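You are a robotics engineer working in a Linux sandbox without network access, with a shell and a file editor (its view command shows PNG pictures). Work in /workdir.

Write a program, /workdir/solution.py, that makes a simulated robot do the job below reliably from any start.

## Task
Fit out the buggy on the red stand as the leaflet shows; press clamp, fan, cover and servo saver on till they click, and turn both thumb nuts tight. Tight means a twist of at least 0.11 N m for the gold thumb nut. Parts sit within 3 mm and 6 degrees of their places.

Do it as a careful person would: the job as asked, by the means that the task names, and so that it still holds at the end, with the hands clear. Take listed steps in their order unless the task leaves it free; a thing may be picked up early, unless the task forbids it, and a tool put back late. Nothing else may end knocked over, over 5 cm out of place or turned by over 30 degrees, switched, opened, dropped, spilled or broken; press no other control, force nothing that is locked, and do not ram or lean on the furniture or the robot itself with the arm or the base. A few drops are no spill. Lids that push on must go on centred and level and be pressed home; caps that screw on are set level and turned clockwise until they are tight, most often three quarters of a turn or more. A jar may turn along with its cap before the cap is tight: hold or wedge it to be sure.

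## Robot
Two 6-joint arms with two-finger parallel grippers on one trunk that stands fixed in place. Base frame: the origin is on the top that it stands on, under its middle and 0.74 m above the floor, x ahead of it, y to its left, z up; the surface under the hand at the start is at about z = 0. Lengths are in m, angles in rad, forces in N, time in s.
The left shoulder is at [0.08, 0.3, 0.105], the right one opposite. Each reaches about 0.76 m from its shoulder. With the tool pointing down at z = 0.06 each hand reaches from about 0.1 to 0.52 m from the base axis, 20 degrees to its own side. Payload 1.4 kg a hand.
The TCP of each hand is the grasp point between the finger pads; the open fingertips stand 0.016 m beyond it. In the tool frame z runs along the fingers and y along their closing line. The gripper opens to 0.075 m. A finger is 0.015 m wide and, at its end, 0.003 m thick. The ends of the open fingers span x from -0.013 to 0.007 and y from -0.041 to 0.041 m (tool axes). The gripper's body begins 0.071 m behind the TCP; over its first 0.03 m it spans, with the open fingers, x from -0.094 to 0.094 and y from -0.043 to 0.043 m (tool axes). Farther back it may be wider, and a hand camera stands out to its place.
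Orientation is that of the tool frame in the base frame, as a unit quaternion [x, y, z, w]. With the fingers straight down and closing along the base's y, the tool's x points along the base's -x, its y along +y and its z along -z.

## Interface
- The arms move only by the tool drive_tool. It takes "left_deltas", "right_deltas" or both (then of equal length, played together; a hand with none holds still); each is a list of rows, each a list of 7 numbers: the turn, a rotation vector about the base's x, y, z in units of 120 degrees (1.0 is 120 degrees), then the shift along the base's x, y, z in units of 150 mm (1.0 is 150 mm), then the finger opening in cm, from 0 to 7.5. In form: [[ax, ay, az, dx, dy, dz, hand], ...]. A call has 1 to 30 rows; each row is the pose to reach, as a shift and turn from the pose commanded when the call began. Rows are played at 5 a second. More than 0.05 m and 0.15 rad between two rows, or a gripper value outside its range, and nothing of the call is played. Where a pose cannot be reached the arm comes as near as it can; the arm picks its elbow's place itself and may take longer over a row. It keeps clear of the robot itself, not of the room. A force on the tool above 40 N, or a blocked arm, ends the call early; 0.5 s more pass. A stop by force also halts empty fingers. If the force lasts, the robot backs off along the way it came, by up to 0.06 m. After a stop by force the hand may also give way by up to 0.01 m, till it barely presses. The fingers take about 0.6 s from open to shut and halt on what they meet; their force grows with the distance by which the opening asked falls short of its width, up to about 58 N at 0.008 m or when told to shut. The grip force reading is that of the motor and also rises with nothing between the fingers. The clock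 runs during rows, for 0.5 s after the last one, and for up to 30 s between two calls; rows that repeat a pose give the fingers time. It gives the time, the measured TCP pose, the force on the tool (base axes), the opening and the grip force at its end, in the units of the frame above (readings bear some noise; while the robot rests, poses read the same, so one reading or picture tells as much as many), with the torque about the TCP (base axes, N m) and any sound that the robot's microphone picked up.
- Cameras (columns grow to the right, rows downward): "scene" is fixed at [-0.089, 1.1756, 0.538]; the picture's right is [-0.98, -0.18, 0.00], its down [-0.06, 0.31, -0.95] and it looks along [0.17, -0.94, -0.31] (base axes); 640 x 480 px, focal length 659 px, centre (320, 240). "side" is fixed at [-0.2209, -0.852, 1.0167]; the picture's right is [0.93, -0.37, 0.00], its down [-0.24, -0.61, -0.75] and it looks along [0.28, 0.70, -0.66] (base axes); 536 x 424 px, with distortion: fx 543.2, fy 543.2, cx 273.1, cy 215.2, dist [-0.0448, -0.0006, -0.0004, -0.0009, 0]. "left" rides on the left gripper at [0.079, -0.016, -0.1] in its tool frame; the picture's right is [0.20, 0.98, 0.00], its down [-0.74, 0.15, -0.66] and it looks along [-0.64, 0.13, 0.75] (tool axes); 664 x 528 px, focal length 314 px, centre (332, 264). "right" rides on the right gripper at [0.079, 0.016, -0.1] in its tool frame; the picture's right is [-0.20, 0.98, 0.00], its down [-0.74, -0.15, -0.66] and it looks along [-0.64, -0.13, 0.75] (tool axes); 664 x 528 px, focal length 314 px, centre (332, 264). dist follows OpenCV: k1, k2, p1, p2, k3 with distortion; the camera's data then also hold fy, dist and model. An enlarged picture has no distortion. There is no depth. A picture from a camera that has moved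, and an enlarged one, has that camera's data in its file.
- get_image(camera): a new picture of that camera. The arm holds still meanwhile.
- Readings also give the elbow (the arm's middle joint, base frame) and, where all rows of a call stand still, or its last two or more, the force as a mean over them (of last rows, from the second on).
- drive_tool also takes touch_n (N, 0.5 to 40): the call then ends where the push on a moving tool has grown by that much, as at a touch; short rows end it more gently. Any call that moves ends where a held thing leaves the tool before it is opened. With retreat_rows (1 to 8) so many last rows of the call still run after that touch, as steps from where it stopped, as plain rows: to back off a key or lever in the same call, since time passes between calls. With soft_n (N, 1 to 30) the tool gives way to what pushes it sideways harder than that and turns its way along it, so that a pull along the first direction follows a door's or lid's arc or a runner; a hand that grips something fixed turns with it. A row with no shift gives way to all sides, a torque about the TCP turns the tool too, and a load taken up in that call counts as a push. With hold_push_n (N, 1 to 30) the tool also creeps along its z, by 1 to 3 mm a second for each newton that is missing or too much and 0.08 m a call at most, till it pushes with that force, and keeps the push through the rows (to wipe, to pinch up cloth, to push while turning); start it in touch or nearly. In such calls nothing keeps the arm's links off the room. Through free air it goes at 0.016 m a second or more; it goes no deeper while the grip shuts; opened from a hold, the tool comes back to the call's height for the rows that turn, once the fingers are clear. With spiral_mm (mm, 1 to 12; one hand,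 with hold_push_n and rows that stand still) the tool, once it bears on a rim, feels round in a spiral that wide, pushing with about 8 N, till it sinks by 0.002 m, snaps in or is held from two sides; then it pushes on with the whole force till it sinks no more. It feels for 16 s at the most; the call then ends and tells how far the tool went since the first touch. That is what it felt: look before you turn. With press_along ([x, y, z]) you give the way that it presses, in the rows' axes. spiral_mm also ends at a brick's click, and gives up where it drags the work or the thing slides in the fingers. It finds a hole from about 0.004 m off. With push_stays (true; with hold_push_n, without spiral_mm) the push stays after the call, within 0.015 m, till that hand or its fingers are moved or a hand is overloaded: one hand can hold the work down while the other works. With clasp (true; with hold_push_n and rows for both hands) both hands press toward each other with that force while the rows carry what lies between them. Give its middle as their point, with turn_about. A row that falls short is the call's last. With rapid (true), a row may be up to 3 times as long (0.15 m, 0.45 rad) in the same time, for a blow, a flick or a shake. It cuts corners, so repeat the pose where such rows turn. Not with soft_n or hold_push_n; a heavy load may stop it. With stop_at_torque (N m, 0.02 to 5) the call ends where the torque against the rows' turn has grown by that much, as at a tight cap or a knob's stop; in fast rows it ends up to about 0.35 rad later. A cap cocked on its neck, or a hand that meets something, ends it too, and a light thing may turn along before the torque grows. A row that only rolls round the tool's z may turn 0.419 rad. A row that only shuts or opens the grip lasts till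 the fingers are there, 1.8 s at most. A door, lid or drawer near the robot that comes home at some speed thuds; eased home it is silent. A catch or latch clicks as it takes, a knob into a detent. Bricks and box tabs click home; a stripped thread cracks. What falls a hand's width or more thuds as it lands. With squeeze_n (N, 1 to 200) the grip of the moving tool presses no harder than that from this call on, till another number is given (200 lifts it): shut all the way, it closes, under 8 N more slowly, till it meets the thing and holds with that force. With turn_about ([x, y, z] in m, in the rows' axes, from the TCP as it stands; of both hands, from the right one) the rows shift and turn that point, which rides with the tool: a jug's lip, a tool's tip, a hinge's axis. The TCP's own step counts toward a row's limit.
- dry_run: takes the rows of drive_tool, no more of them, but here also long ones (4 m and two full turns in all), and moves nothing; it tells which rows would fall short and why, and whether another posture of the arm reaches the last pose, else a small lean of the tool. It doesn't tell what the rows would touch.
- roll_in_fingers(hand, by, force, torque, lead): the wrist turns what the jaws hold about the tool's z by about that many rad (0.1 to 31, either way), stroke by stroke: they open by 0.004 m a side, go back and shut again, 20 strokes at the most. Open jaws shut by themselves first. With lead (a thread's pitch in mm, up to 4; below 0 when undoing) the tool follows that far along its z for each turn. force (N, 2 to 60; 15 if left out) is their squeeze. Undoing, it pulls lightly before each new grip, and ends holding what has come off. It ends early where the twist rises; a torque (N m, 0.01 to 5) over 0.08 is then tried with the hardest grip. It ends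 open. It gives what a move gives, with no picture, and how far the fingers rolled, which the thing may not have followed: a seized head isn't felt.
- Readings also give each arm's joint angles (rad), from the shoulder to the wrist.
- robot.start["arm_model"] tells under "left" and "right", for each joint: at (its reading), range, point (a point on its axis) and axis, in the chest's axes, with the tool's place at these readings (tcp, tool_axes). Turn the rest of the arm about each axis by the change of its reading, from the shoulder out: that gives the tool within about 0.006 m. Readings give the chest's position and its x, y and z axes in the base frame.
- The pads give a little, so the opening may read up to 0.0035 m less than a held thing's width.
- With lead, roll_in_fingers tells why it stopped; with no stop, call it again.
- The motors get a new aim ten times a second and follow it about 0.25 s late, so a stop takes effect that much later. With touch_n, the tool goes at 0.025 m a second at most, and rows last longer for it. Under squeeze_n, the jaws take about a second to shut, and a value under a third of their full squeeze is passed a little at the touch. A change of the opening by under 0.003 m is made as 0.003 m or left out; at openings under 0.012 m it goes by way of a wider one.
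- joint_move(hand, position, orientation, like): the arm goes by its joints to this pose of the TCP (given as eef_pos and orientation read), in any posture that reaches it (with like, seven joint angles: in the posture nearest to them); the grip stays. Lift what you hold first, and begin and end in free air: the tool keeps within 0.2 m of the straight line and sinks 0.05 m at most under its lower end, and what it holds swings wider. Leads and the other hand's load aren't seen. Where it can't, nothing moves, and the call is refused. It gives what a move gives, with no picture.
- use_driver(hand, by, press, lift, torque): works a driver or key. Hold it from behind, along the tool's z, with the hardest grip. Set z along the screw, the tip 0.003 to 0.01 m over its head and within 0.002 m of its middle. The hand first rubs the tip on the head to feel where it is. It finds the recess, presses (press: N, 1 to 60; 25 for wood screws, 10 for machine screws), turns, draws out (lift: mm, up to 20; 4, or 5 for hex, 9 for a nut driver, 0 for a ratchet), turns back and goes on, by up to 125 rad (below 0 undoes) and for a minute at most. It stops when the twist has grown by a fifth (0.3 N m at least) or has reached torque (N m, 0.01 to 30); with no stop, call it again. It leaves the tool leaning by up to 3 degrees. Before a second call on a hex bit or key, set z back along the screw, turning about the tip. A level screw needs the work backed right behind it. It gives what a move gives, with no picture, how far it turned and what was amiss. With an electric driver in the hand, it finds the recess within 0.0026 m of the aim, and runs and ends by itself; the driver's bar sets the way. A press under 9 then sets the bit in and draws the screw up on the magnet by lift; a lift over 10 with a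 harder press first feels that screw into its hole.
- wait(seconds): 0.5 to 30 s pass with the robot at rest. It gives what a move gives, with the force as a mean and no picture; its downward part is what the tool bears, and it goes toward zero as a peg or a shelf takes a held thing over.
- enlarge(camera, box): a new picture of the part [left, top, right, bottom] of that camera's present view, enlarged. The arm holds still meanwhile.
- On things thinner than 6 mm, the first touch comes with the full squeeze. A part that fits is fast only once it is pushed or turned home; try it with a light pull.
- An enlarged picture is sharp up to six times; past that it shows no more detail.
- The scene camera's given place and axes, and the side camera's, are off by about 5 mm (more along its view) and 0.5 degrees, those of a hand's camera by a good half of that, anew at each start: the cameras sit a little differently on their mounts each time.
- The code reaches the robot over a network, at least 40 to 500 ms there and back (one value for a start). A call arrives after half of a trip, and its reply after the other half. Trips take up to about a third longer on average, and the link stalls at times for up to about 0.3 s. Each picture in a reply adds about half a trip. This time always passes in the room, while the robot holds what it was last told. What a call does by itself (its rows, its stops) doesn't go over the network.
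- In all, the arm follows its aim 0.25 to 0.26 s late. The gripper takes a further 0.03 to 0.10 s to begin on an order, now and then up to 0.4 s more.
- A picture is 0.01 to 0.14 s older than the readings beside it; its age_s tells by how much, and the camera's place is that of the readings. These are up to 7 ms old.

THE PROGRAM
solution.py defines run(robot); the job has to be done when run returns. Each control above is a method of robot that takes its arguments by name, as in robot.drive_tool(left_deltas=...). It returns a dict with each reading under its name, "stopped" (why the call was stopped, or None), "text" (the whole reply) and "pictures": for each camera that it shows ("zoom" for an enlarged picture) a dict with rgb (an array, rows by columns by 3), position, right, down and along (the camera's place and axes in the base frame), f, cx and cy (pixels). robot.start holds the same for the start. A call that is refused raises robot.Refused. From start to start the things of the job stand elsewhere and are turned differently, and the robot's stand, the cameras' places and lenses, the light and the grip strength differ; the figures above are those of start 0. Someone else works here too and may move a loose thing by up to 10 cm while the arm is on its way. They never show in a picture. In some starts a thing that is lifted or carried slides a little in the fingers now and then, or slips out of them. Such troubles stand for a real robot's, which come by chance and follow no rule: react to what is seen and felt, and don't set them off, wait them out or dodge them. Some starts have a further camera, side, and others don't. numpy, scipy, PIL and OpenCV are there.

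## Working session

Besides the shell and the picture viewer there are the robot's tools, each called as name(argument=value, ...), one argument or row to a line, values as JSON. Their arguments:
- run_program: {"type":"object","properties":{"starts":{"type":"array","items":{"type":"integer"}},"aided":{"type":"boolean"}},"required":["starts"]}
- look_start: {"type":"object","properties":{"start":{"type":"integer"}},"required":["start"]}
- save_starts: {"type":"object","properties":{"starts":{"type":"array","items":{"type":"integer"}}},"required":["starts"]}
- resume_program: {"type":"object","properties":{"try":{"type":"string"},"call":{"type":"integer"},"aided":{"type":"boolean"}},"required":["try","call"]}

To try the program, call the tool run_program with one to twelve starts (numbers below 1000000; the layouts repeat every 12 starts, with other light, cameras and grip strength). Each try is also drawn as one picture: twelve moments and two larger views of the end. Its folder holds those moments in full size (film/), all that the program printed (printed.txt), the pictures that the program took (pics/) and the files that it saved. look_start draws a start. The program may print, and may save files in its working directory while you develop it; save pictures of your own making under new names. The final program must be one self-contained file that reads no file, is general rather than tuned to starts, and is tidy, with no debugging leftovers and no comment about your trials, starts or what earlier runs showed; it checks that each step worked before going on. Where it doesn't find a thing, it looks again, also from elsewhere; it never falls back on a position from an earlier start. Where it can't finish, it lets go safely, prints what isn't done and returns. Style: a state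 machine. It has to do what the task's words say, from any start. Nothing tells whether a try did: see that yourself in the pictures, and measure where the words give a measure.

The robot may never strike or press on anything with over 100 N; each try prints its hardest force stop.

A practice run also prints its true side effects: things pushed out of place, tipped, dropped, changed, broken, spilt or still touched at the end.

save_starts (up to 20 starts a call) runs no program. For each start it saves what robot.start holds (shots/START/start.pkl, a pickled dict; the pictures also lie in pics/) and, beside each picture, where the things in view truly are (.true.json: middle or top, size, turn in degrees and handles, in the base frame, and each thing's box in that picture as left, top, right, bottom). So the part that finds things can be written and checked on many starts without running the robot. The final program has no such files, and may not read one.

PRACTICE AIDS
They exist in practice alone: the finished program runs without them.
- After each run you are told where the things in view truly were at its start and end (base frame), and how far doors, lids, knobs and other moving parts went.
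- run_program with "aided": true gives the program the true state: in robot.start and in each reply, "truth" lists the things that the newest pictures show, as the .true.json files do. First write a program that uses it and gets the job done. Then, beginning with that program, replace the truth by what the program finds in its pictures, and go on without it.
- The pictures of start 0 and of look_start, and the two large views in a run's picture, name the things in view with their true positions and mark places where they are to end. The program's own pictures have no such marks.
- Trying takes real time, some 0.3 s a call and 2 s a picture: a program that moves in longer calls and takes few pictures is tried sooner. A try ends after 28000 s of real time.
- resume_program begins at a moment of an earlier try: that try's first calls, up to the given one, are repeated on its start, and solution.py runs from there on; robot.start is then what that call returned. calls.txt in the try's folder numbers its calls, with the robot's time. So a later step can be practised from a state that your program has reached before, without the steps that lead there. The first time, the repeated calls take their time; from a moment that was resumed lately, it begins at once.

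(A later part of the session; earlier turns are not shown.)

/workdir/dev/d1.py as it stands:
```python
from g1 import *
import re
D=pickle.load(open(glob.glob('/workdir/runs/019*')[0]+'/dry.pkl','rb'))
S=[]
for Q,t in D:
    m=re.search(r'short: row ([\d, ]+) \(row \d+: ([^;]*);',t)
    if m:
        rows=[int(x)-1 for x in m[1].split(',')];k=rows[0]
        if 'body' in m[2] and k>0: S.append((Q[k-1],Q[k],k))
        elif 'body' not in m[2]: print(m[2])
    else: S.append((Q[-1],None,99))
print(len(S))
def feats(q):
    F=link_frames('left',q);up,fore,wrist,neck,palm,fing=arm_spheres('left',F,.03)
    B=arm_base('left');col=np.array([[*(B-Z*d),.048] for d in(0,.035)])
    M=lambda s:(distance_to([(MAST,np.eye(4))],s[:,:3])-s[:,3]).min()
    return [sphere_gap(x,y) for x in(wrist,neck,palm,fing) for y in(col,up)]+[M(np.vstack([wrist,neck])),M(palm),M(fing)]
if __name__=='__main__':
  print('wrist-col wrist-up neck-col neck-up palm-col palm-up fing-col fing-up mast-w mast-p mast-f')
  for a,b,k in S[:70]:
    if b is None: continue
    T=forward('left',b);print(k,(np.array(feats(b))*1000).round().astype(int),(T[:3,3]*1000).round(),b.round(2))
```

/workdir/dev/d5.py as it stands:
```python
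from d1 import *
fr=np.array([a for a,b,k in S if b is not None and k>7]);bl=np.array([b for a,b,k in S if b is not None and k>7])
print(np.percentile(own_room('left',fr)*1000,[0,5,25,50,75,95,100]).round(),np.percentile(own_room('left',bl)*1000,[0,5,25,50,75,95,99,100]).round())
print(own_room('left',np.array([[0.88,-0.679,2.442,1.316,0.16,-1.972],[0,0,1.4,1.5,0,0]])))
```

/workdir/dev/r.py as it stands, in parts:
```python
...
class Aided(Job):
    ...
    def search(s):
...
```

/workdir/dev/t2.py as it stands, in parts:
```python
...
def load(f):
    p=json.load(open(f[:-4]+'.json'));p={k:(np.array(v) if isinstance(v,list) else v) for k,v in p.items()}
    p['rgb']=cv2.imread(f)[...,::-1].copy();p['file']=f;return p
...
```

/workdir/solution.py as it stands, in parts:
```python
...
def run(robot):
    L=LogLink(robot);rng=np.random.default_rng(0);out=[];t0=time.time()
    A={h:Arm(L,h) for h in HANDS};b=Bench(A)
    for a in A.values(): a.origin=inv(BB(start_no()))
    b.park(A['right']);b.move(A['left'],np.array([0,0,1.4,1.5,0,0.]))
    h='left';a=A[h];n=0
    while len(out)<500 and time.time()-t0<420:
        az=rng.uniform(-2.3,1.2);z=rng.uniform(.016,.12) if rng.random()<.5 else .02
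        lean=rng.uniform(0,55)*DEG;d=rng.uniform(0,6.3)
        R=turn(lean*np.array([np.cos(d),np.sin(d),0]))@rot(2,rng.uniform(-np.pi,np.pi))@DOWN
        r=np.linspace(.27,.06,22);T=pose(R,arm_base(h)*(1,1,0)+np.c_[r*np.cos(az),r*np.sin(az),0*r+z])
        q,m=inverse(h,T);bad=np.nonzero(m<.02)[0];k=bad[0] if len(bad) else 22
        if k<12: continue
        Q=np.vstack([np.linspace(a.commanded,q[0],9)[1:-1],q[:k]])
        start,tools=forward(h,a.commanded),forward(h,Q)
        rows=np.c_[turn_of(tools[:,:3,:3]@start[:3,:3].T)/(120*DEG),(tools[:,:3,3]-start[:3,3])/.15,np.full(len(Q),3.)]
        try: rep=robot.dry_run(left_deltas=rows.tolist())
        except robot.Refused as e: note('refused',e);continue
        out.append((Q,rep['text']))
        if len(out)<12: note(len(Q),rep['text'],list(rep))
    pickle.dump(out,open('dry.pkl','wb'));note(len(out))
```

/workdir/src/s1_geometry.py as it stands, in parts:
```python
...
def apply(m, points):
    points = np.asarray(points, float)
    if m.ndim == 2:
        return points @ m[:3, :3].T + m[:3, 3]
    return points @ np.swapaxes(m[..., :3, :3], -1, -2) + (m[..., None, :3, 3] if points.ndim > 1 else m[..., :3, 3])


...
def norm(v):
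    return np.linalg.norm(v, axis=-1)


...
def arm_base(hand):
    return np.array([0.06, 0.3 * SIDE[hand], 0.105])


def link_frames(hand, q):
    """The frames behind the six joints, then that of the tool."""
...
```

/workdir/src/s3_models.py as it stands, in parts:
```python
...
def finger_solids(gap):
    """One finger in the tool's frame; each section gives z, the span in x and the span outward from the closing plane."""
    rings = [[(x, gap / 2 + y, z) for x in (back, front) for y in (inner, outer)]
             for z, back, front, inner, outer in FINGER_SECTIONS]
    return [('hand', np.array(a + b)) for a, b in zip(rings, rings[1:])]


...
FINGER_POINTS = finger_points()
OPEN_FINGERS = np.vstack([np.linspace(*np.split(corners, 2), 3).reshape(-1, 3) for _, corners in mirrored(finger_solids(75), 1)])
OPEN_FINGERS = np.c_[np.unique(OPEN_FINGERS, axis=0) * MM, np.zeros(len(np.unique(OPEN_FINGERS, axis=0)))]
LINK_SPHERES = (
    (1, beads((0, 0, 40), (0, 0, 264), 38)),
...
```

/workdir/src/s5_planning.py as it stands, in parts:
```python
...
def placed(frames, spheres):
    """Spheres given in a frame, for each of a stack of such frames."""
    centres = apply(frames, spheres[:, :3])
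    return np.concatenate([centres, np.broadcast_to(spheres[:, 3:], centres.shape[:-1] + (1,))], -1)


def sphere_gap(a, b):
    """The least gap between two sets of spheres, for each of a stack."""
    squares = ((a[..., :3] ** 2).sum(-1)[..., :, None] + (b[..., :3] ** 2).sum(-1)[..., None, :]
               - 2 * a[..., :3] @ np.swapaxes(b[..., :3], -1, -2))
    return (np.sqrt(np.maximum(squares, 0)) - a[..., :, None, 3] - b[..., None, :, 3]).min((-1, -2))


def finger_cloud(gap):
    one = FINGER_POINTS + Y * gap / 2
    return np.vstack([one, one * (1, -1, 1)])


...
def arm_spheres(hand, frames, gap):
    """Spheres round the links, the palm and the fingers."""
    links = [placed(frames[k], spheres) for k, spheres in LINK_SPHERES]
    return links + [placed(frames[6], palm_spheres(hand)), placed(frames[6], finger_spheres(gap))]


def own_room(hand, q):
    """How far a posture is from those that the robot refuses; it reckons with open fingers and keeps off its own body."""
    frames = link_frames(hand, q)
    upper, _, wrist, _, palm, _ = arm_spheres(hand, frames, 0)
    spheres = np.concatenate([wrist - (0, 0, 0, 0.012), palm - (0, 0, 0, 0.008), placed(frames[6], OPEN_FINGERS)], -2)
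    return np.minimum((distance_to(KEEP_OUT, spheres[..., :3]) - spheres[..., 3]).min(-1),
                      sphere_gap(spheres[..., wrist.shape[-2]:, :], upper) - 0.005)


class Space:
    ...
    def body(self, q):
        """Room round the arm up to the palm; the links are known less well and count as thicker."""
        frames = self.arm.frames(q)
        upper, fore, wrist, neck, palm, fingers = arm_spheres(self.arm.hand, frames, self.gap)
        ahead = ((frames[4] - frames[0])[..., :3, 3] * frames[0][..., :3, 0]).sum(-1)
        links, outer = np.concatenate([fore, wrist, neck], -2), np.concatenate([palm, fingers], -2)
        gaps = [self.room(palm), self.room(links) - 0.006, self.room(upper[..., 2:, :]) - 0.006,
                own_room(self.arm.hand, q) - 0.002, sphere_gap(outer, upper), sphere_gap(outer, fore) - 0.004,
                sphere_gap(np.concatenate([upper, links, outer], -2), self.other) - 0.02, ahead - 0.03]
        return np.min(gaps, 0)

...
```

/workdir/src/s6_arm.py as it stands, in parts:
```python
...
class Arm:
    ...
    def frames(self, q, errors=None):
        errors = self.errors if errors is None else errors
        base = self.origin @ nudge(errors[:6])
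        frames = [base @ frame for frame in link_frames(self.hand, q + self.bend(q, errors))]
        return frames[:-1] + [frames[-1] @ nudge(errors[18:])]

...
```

View /workdir/pics/a.png

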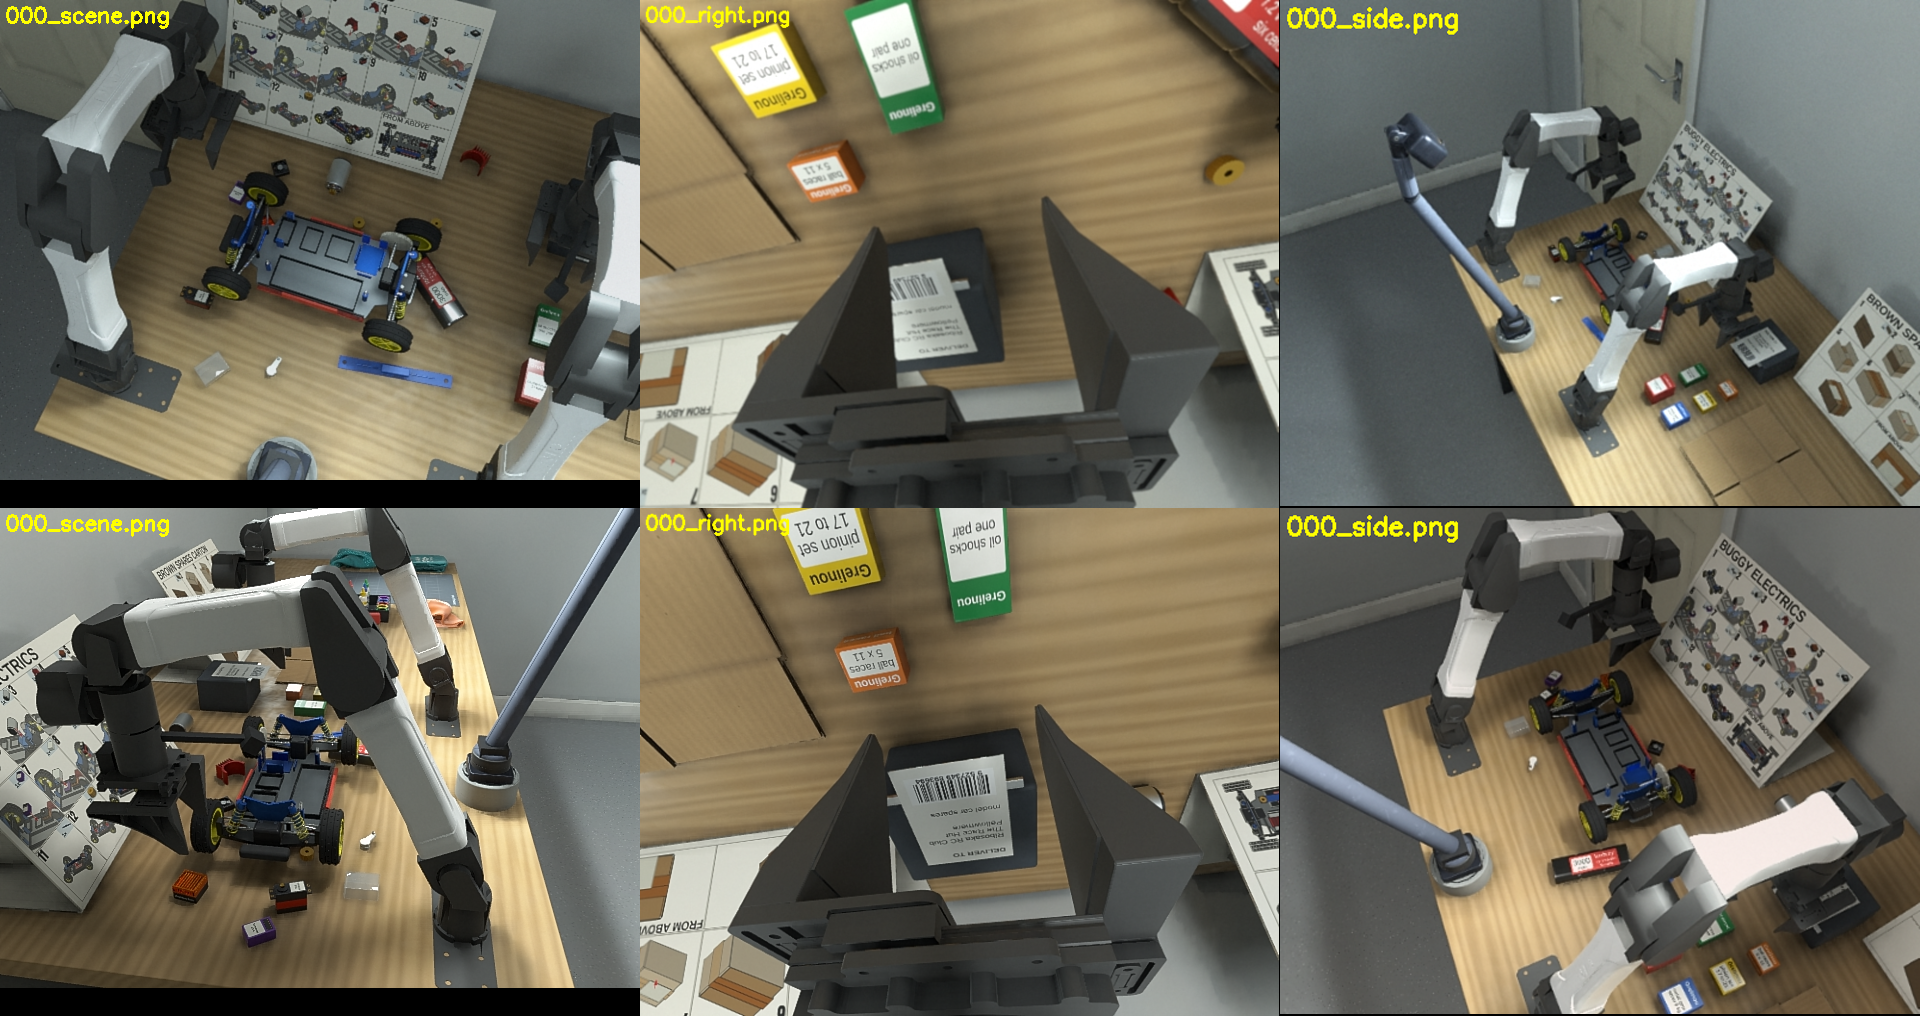

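```bash
cd /workdir && sed -i "s/h='left';a=A\[h\];n=0/h='left';a=A[h];n=0;a.set_grip(.02);a.set_grip(.02)/; s/az=rng.uniform(-2.3,1.2)/az=rng.uniform(-1.4,1.2)/; s/np.full(len(Q),3.)/np.full(len(Q),2.)/; s/if len(out)<12: note.*/pass/; s/np.linspace(.27,.06,22)/np.linspace(.22,.06,22)/" solution.py && cat solution.py | sed -n 5,20p
```

```text
    A={h:Arm(L,h) for h in HANDS};b=Bench(A)
    for a in A.values(): a.origin=inv(BB(start_no()))
    b.park(A['right']);b.move(A['left'],np.array([0,0,1.4,1.5,0,0.]))
    h='left';a=A[h];n=0;a.set_grip(.02);a.set_grip(.02)
    while len(out)<500 and time.time()-t0<420:
        az=rng.uniform(-1.4,1.2);z=rng.uniform(.016,.12) if rng.random()<.5 else .02
        lean=rng.uniform(0,55)*DEG;d=rng.uniform(0,6.3)
        R=turn(lean*np.array([np.cos(d),np.sin(d),0]))@rot(2,rng.uniform(-np.pi,np.pi))@DOWN
        r=np.linspace(.22,.06,22);T=pose(R,arm_base(h)*(1,1,0)+np.c_[r*np.cos(az),r*np.sin(az),0*r+z])
        q,m=inverse(h,T);bad=np.nonzero(m<.02)[0];k=bad[0] if len(bad) else 22
        if k<12: continue
        Q=np.vstack([np.linspace(a.commanded,q[0],9)[1:-1],q[:k]])
        start,tools=forward(h,a.commanded),forward(h,Q)
        rows=np.c_[turn_of(tools[:,:3,:3]@start[:3,:3].T)/(120*DEG),(tools[:,:3,3]-start[:3,3])/.15,np.full(len(Q),2.)]
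        try: rep=robot.dry_run(left_deltas=rows.tolist())
        except robot.Refused as e: note('refused',e);continue
```

run_program(
  starts=[1],
  aided=true,
)

```text
start 1: the program ran to its end; ended at 56 s after 504 calls; force stops 0; side effects: none; picture: runs/020_start1/film.png
truly, at the start (base frame, m): silver buggy motor middle [0.455, 0.148, 0.018], turned -167.0 degrees; orange speed controller middle [0.244, 0.513, 0.012], turned -131.0 degrees; purple receiver middle [0.397, 0.503, 0.008], turned -142.0 degrees; red banded servo middle [0.103, 0.458, 0.021], turned 74.0 degrees; long stick pack middle [0.174, 0.192, 0.012], turned 21.0 degrees; blue battery strap middle [0.19, -0.003, 0.007], turned 2.0 degrees; red finned motor clamp middle [0.338, 0.099, 0.013], turned 31.0 degrees; black cooling fan middle [0.428, 0.413, 0.006], turned -154.0 degrees; clear receiver cover middle [0.351, 0.564, 0.01], turned -74.0 degrees; white servo saver middle [0.207, 0.367, 0.006], turned 165.0 degrees; gold thumb nut middle [0.128, 0.082, 0.006], turned -42.0 degrees; gold thumb nut middle [0.178, 0.471, 0.006], turned 115.0 degrees; brown spares carton left top flap middle [0.414, -0.285, 0.008], turned to 0.0 degrees (shut 90.0, open 0.0); brown spares carton front top flap middle [0.418, -0.315, 0.002], turned to 0.0 degrees (shut 90.0, open 0.0); brown spares carton left wall middle [0.332, -0.285, 0.008], turned to 2.0 degrees (shut 90.0, open 0.0); boxed bearings middle [0.392, -0.148, 0.012], turned -90.0 degrees
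truly, at the end (base frame, m): silver buggy motor middle [0.455, 0.148, 0.018], turned -167.0 degrees; orange speed controller middle [0.244, 0.513, 0.012], turned -131.0 degrees; purple receiver middle [0.397, 0.503, 0.008], turned -142.0 degrees; red banded servo middle [0.103, 0.458, 0.021], turned 74.0 degrees; long stick pack middle [0.174, 0.192, 0.012], turned 21.0 degrees; blue battery strap middle [0.19, -0.003, 0.007], turned 2.0 degrees; red finned motor clamp middle [0.338, 0.099, 0.013], turned 31.0 degrees; black cooling fan middle [0.428, 0.413, 0.006], turned -154.0 degrees; clear receiver cover middle [0.351, 0.564, 0.01], turned -74.0 degrees; white servo saver middle [0.207, 0.367, 0.006], turned 165.0 degrees; gold thumb nut middle [0.128, 0.082, 0.006], turned -42.0 degrees; gold thumb nut middle [0.178, 0.471, 0.006], turned 115.0 degrees; buggy chassis middle [0.32, 0.304, 0.076], turned -90.0 degrees; front right buggy wheel middle [0.407, 0.425, 0.062], turned to -0.0 degrees (shut 0.0, open 360.0); rear right buggy wheel middle [0.407, 0.165, 0.062], turned to -0.0 degrees (shut 0.0, open 360.0); front left buggy wheel middle [0.233, 0.425, 0.062], turned to -0.0 degrees (shut 0.0, open 360.0)
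truly, parts that move: brown spares carton left top flap turns from 90 (shut) to 0 (open) degrees: 0 at the start, 0 to 0 on the way, 0 at the end; brown spares carton front top flap turns from 90 (shut) to 0 (open) degrees: 0 at the start, 0 to 0 on the way, 0 at the end; brown spares carton left wall turns from 90 (shut) to 0 (open) degrees: 2 at the start, 2 to 2 on the way, 2 at the end; front left buggy wheel turns from 0 (shut) to 360 (open) degrees: -0 at the start, -0 to -0 on the way, -0 at the end; front right buggy wheel turns from 0 (shut) to 360 (open) degrees: -0 at the start, -0 to -0 on the way, -0 at the end; brown spares carton back bottom flap turns from 90 (shut) to 0 (open) degrees: 0 at the start, 0 to 0 on the way, 0 at the end; rear right buggy wheel turns from 0 (shut) to 360 (open) degrees: -0 at the start, -0 to -0 on the way, -0 at the end
```

```bash
cd /workdir/dev && sed -i "s#runs/019\*#runs/'+os.environ.get('R','019')+'*#" d1.py && R=020 python d5.py | tail -2; R=020 python d2.py | tail -12
```

```text
[-29. -25. -18.  -9.   1.   9.  13.] [-35. -30. -23. -14.  -4.   3.   7.   9.]
[-0.0101  0.05  ]
joint 6 at its end (1 is at the shoulder)
485
434
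3179.6586188395668 [ 61.  96.  48.  -0. 106. 106.  43. -16. -10. -15.  13.]
[-32.  -9.  -1.   0.   1.   8.  24.]
    neck box 1 [-9. -9. -9. -9. -9.]
    palm box 2 [-0. -0. -0. -0. -0.]
    cam box 25 [-32. -20.  -9.  -1.   3.]
    cam col 74 [-12.  -2.   2.   5.  10.]
    cam up 54 [-11.  -3.  -0.   3.  10.]
    fing box 206 [ 0.  0.  0.  0. 20.]
    fing col 72 [-11.  -5.  -2.   2.  24.]
```

```bash
cd /workdir && cat > dev/d6.py <<'E'
from g1 import *
import re
from scipy.optimize import least_squares
sets=[]
for run,gap in(('019',.075),('020',.02)):
    M=[]
    for Q,t in pickle.load(open(glob.glob(f'/workdir/runs/{run}*')[0]+'/dry.pkl','rb')):
        m=re.search(r'short: row ([\d, ]+) \(row \d+: ([^;]*);',t)
        if m and 'body' in m[2]:
            k=int(m[1].split(',')[0])-1
            if k>7: M.append((Q[k-1]+Q[k])/2)
    q=np.array(M);F=link_frames('left',q);q=q[F[6][:,1,3]>.11];F=link_frames('left',q)
    up,fore,wrist,neck,palm,fing=arm_spheres('left',F,gap);C=finger_cloud(gap);C=C[C[:,2]>-.061]
    sets.append((q,gap,F,up,np.concatenate([wrist,neck],1),palm[:,:-2],palm[:,-2:],placed(F[6],np.c_[C,0*C[:,0]])))
O=arm_base('left')*(1,1,0)
def boxd(s,hx,hy,top):
    p=s[...,:3]-O;d=np.stack([np.abs(p[...,0])-hx,np.abs(p[...,1])-hy,p[...,2]-top],-1)
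    return (norm(np.maximum(d,0))+np.minimum(d.max(-1),0)-s[...,3]).min(-1)
def cyl(F,s,x,hx,hy,z,hz):
    p=apply(inv(F[0]),s[...,:3]);d=np.stack([np.abs(p[...,0]-x)-hx,np.abs(p[...,1])-hy,np.abs(p[...,2]-z)-hz],-1)
    return (norm(np.maximum(d,0))+np.minimum(d.max(-1),0)-s[...,3]).min(-1)
def G(p):
    p=p*MM
    return np.hstack([np.array([[boxd(x,*p[:3])-p[3]-e,cyl(F,x,*p[4:9])-p[3]-e,sphere_gap(x,up)-p[9]-e] for x,e in((wrist,p[10]),(palm,p[11]),(cam,p[12]),(fing,0))]).reshape(12,-1)*1000 for q,gap,F,up,wrist,palm,cam,fing in sets])
if __name__=='__main__':
  p0=np.array([37,101,50,10,10,40,35,-10,40,5,0,0,0.])
  r=least_squares(lambda p:np.r_[G(p).min(0),(p-p0)*.02],p0,loss='soft_l1',f_scale=4);print(r.cost,r.x.round())
  g=G(r.x);m=g.min(0);n=len(sets[0][0]);print(np.percentile(m[:n],[0,5,25,50,75,95,100]).round(),np.percentile(m[n:],[0,5,25,50,75,95,100]).round())
  for j in range(12):
    u=g.argmin(0)==j
    if u.any(): print('   ',['wrist','palm','cam','fing'][j//3],['box','col','up'][j%3],u.sum(),np.percentile(m[u],[0,10,50,90,100]).round())
E
cd dev; python d6.py
```

```text
5972.588490880658 [ 77. 143. 108. -43.  37.  67.  67.  -8.  71.   2. -18.  -4.  -4.]
[-19.  -6.  -2.   1.   4.  11.  44.] [-12.  -7.  -3.  -1.   2.   8.  49.]
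    wrist col 5 [-2. -2. -1.  3.  3.]
    palm box 25 [-8. -7. -0.  7. 17.]
    palm col 139 [-12.  -6.  -0.   8.  18.]
    cam box 16 [-10.  -8.  -1.  11.  13.]
    cam col 92 [-8. -5.  0.  7. 36.]
    cam up 95 [-12.  -7.  -0.   9.  13.]
    fing box 192 [-19.  -4.  -0.   6.  49.]
    fing col 222 [-6. -4. -0.  5. 11.]
    fing up 2 [4. 4. 6. 8. 8.]
```

```bash
cd /workdir && python - <<'E'
def sub(f,a,b,n=1):
    s=open(f).read();assert a in s,(f,a);open(f,'w').write(s.replace(a,b,n))
f='src/s3_models.py';s=open(f).read();a=s.index('OPEN_FINGERS = np.vstack');b=s.index('LINK_SPHERES')
open(f,'w').write(s[:a]+"FINGER_EDGES = np.vstack([np.linspace(*np.split(corners, 2), 3).reshape(-1, 3) for _, corners in finger_solids(0)]) * MM\n"+s[b:])
f='src/s5_planning.py'
sub(f,"def own_room(hand, q):","def own_room(hand, q, gap):")
sub(f,"; it reckons with open fingers and keeps off its own body.",", as it keeps well off its own body.")
sub(f,"""    spheres = np.concatenate([wrist - (0, 0, 0, 0.012), palm - (0, 0, 0, 0.008), placed(frames[6], OPEN_FINGERS)], -2)""",
"""    fingers = placed(frames[6], np.pad(finger_cloud(gap, FINGER_EDGES), ((0, 0), (0, 1))))
    spheres = np.concatenate([wrist - (0, 0, 0, 0.012), palm - (0, 0, 0, 0.006), fingers], -2)""")
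sub(f,"""def finger_cloud(gap):
    one = FINGER_POINTS + Y * gap / 2""","""def finger_cloud(gap, points=FINGER_POINTS):
    one = points + Y * gap / 2""")
sub(f,"own_room(self.arm.hand, q) - 0.002","own_room(self.arm.hand, q, self.gap) - 0.002")
E
cat > dev/d7.py <<'E'
from d6 import *
for q,gap,F,up,wrist,palm,cam,fing in sets:
    m=own_room('left',q,gap)*1000;print(np.percentile(m,[0,5,25,50,75,90,95,100]).round())
def G2(p):
    p=p*MM;out=[]
    for q,gap,F,up,wrist,palm,cam,fing in sets:
        out.append(np.array([[boxd(x,*p[:3])-e,norm(x[...,:3]-O-Z*p[3]).__sub__(x[...,3]).min(-1)-p[4]-e,sphere_gap(x,up)-p[5]-e] for x,e in((wrist,p[6]),(palm,p[7]),(cam,p[8]),(fing,0))]).reshape(12,-1)*1000)
    return np.hstack(out)
p0=np.array([48,111,59,98,65,5,-12,-10,-8.])
r=least_squares(lambda p:np.r_[G2(p).min(0),(p-p0)*.02],p0,loss='soft_l1',f_scale=4);print(r.cost,r.x.round())
g=G2(r.x);m=g.min(0);n=len(sets[0][0]);print(np.percentile(m[:n],[0,5,25,50,75,95,100]).round(),np.percentile(m[n:],[0,5,25,50,75,95,100]).round())
for j in range(12):
  for nm,sl in(('75',slice(0,n)),('20',slice(n,None))):
    u=g.argmin(0)[sl]==j
    if u.any(): print('   ',nm,['wrist','palm','cam','fing'][j//3],['box','col','up'][j%3],u.sum(),np.percentile(m[sl][u],[0,10,50,90,100]).round())
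E
cd dev; python d7.py
```

```text
[-18. -12.  -7.  -3.   1.   5.   7.  14.]
[-20. -14.  -7.  -3.   0.   3.   5.   8.]
6116.006699454372 [ 35. 101.  62.  97.  65.   3.  -9.  -7.  -5.]
[-21.  -7.  -3.  -0.   4.   9.  51.] [-13.  -7.  -3.  -0.   3.   7.  61.]
    75 wrist col 6 [-4. -3. -1.  1.  2.]
    20 wrist col 6 [-2. -1.  1.  4.  4.]
    75 palm box 1 [-2. -2. -2. -2. -2.]
    20 palm box 10 [-7. -6. -3.  3.  8.]
    75 palm col 8 [-12.  -8.  -4.   4.   8.]
    20 palm col 75 [-13.  -6.   1.   6.  10.]
    75 cam box 9 [-5. -5.  5. 11. 12.]
    20 cam box 8 [-7. -6. -1. 13. 14.]
    75 cam col 56 [-11.  -7.  -1.   6.  12.]
    20 cam col 79 [-10.  -6.   0.   5.   8.]
    75 cam up 31 [-11.  -7.  -1.  10.  13.]
    20 cam up 63 [-12.  -7.   0.   8.  10.]
    75 fing box 91 [-21.  -4.   0.   8.  51.]
    20 fing box 112 [-10.  -5.  -1.   4.  61.]
    75 fing col 142 [-11.  -5.   0.   5.  13.]
    20 fing col 91 [-8. -4. -0.  5.  9.]
```

```bash
cd /workdir
ls pics | tr '\n' ' '; sed -n 60,97p dev/x.py; cat dev/p0.py; sed -n 1,25p dev/p1.py
```

```text
a.png b.png layouts.png m_scene0.png m_scene1.png m_side0.png m_side1.png         d['last']=log[d['n']-1]['last']
    return D
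KEY={'silver':MOTOR,'clamp':CLAMP,'orange':CONTROLLER,'fan':FAN,'purple':RECEIVER,'clear':COVER,'banded':SERVO,'saver':SAVER,'pack':PACK,'strap':STRAP,'gold':NUT}
def true_parts(truth,start):
    """(kind, world pose) from truth entries"""
    O=inv(BB(start));out=[]
    for t in truth:
        k=next((v for n,v in KEY.items() if n in t['name']),None)
        if k is None or 'size' not in t: continue
        c=t['centre'];z=t['foot_top_z'][0]
        if k is MOTOR: W=flat(c[0],c[1],z,t['yaw']*DEG)@flat(-.007,0)
        else:
            W=flat(c[0],c[1],z,(t['yaw']+90)*DEG)
            if k is SAVER: W=W@flat(0,-.0085)
            if k is CLAMP and t['tilt']>45: W=W@CLAMP.rests[1]
        out.append((k,O@W))
    return out
PARK={'left':np.array([.9,-.3,1.2,1.3,0,0]),'right':np.array([-.9,-.3,1.2,1.3,0,0])}
def calibrate(A,h,things,n=6,f=None):
    a=A[h];sp=space(A,h,things);rng=np.random.default_rng(1)
    for k in range(n):
        if k<2: cams=cameras_facing(np.array([0,0,.05]),[.3,.33],np.radians([65,75,85]),np.radians(np.arange(0,360,30)));q=best_view(a,sp,cams,.05)
        else:
            cams=cameras_facing(np.array([rng.uniform(-.06,.06),rng.uniform(-.1,.1),.05]),[.2,.24,.3],np.radians([40,55,70,85]),np.radians(np.arange(0,360,30)));q=best_view(a,sp,cams,.04,rng)
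        if q is None or not go(a,sp,q): continue
        s=a.look([None,[166,0,498,264]])
        if k==0: print('mount',mount_fit(a,s),file=f);s.camera=a.tool(s.q)@a.mount
        pred=s.camera;fit=register(a,s)
        print(h,k,round(fit.score,2),(step_of(inv(pred)@s.camera)*1000).round(1),file=f,flush=True)
def checkpoint(L,A,extra=None):
    L.call('wait',seconds=.5)
    pickle.dump((len(L.log),{h:{k:v for k,v in a.__dict__.items() if k!='link'} for h,a in A.items()},extra),open(f'ck{len(L.log)}.pkl','wb'));print('checkpoint',len(L.log))
def resume(robot,path):
    n,D,extra=pickle.load(open('/workdir/runs/'+path,'rb'));L=LogLink(robot);L.log=[None]*n;A={}
    for h in HANDS: A[h]=Arm.__new__(Arm);A[h].__dict__.update(D[h]);A[h].link=L
    L.arms=A;O=A['left'].origin
    return L,A,[(BUGGY,np.eye(4)),(FURNITURE,np.eye(4)),(MAST,O)]+[(ARM_FOOT,O@flat(.06,.3*s)) for s in(1,-1)],extra
def down(p,yaw): return pose(rot(2,yaw)@DOWN,p)
from x import *
D=[d for r in('runs/008_start3','runs/009_start7') for d in sights(r) if ('part' in d or 'foot' in d) and not d.update(run=r)]
if __name__=='__main__':
    ims=[]
    for i,d in enumerate(D):
        if i>=int(sys.argv[3]) and any(k in d.get('part',{'name':'foot'})['name'] for k in sys.argv[1].split(',')):
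            im=bright(load(d['files'][1])['rgb']);cv2.putText(im,str(i),(5,30),0,1,(0,255,255),2);ims.append(im)
    print(len(ims));mont(ims,'pics/a.png',int(sys.argv[2]),1920//int(sys.argv[2]))
from p0 import *
def o(p): return type('o',(),p)
def motor(p,c=False):
    g=o(p);at=(0,18)
    return mk([disc('silver',0,36,g.a,25,at),disc('black',0,g.cd,g.c,g.a,at),disc('silver',0,g.bd,25,g.b,at,16),disc('gold',0,g.pd,g.p0,g.p1,at,16)],c,[disc('any',0,3,g.b,g.p0,at,8)])
def esc(p,c=False):
    g=o(p)
    return mk([rounded('black',34,34,(0,g.zb),.6),block('orange',34,34,(g.zb,g.zf))]+[block('groove',g.i,((k-.5)*g.fp+g.ft/2,(k+.5)*g.fp-g.ft/2),(g.zf-1,g.zf+.05)) for k in range(-3,4)]+tray('orange',0,0,g.i,g.i,(g.zf,g.zt),g.t),c)
def receiver(p,c=False):
    g=o(p)
    return mk([rounded('purple',36,24,(0,g.h),g.r),block('white',(g.l0,g.l1),g.lw,(g.h-.5,g.h+.1)),block('black',(g.c0,g.c1),g.cw,(g.h-.5,g.h+.1))],c)
def servo(p,c=False):
    g=o(p)
    return mk([rounded('black',g.L,g.W,(0,g.h),g.r),block('band',g.L+.1,g.W+.1,(g.b0,g.b1)),block('black',g.el,g.ew,(g.e0,g.e1)),block('white',(g.l0,g.l1),g.lw,(g.h-.5,g.h+.1)),disc('black',2,g.dd,g.h,g.dz,(g.sx,0),20),disc('gold',2,g.sd,g.dz,g.sz,(g.sx,0),16)],c)
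def fan(p,c=False):
    g=o(p)
    return mk([rounded('black',28,g.w,(0,g.h),g.r),disc('white',2,g.d,g.h-.5,g.h+.05,sides=20)],c)
def cover(p,c=False):
    g=o(p);return mk([rounded('clear',g.l,g.w,(0,19),g.r)],c)
def saver(p,c=False):
    g=o(p)
    return mk([disc('white',2,g.d,0,g.h,sides=24),prism('white',[(-g.w0/2,0),(g.w0/2,0),(g.w1/2,g.l),(-g.w1/2,g.l)],2,g.z0,g.h)],c,[disc('any',2,5,g.h,g.h+6,(0,g.l-3.5),10)])
def nut(p,c=False):
    g=o(p);return mk([disc('gold',2,g.d,0,g.h,sides=24)],c,[disc('any',2,6,g.h-.5,g.h+.05,sides=12)])
def pack(p,c=False):
```

```bash
cd /workdir && python dev/p0.py strap,gold 4 0
```

```text
21
```

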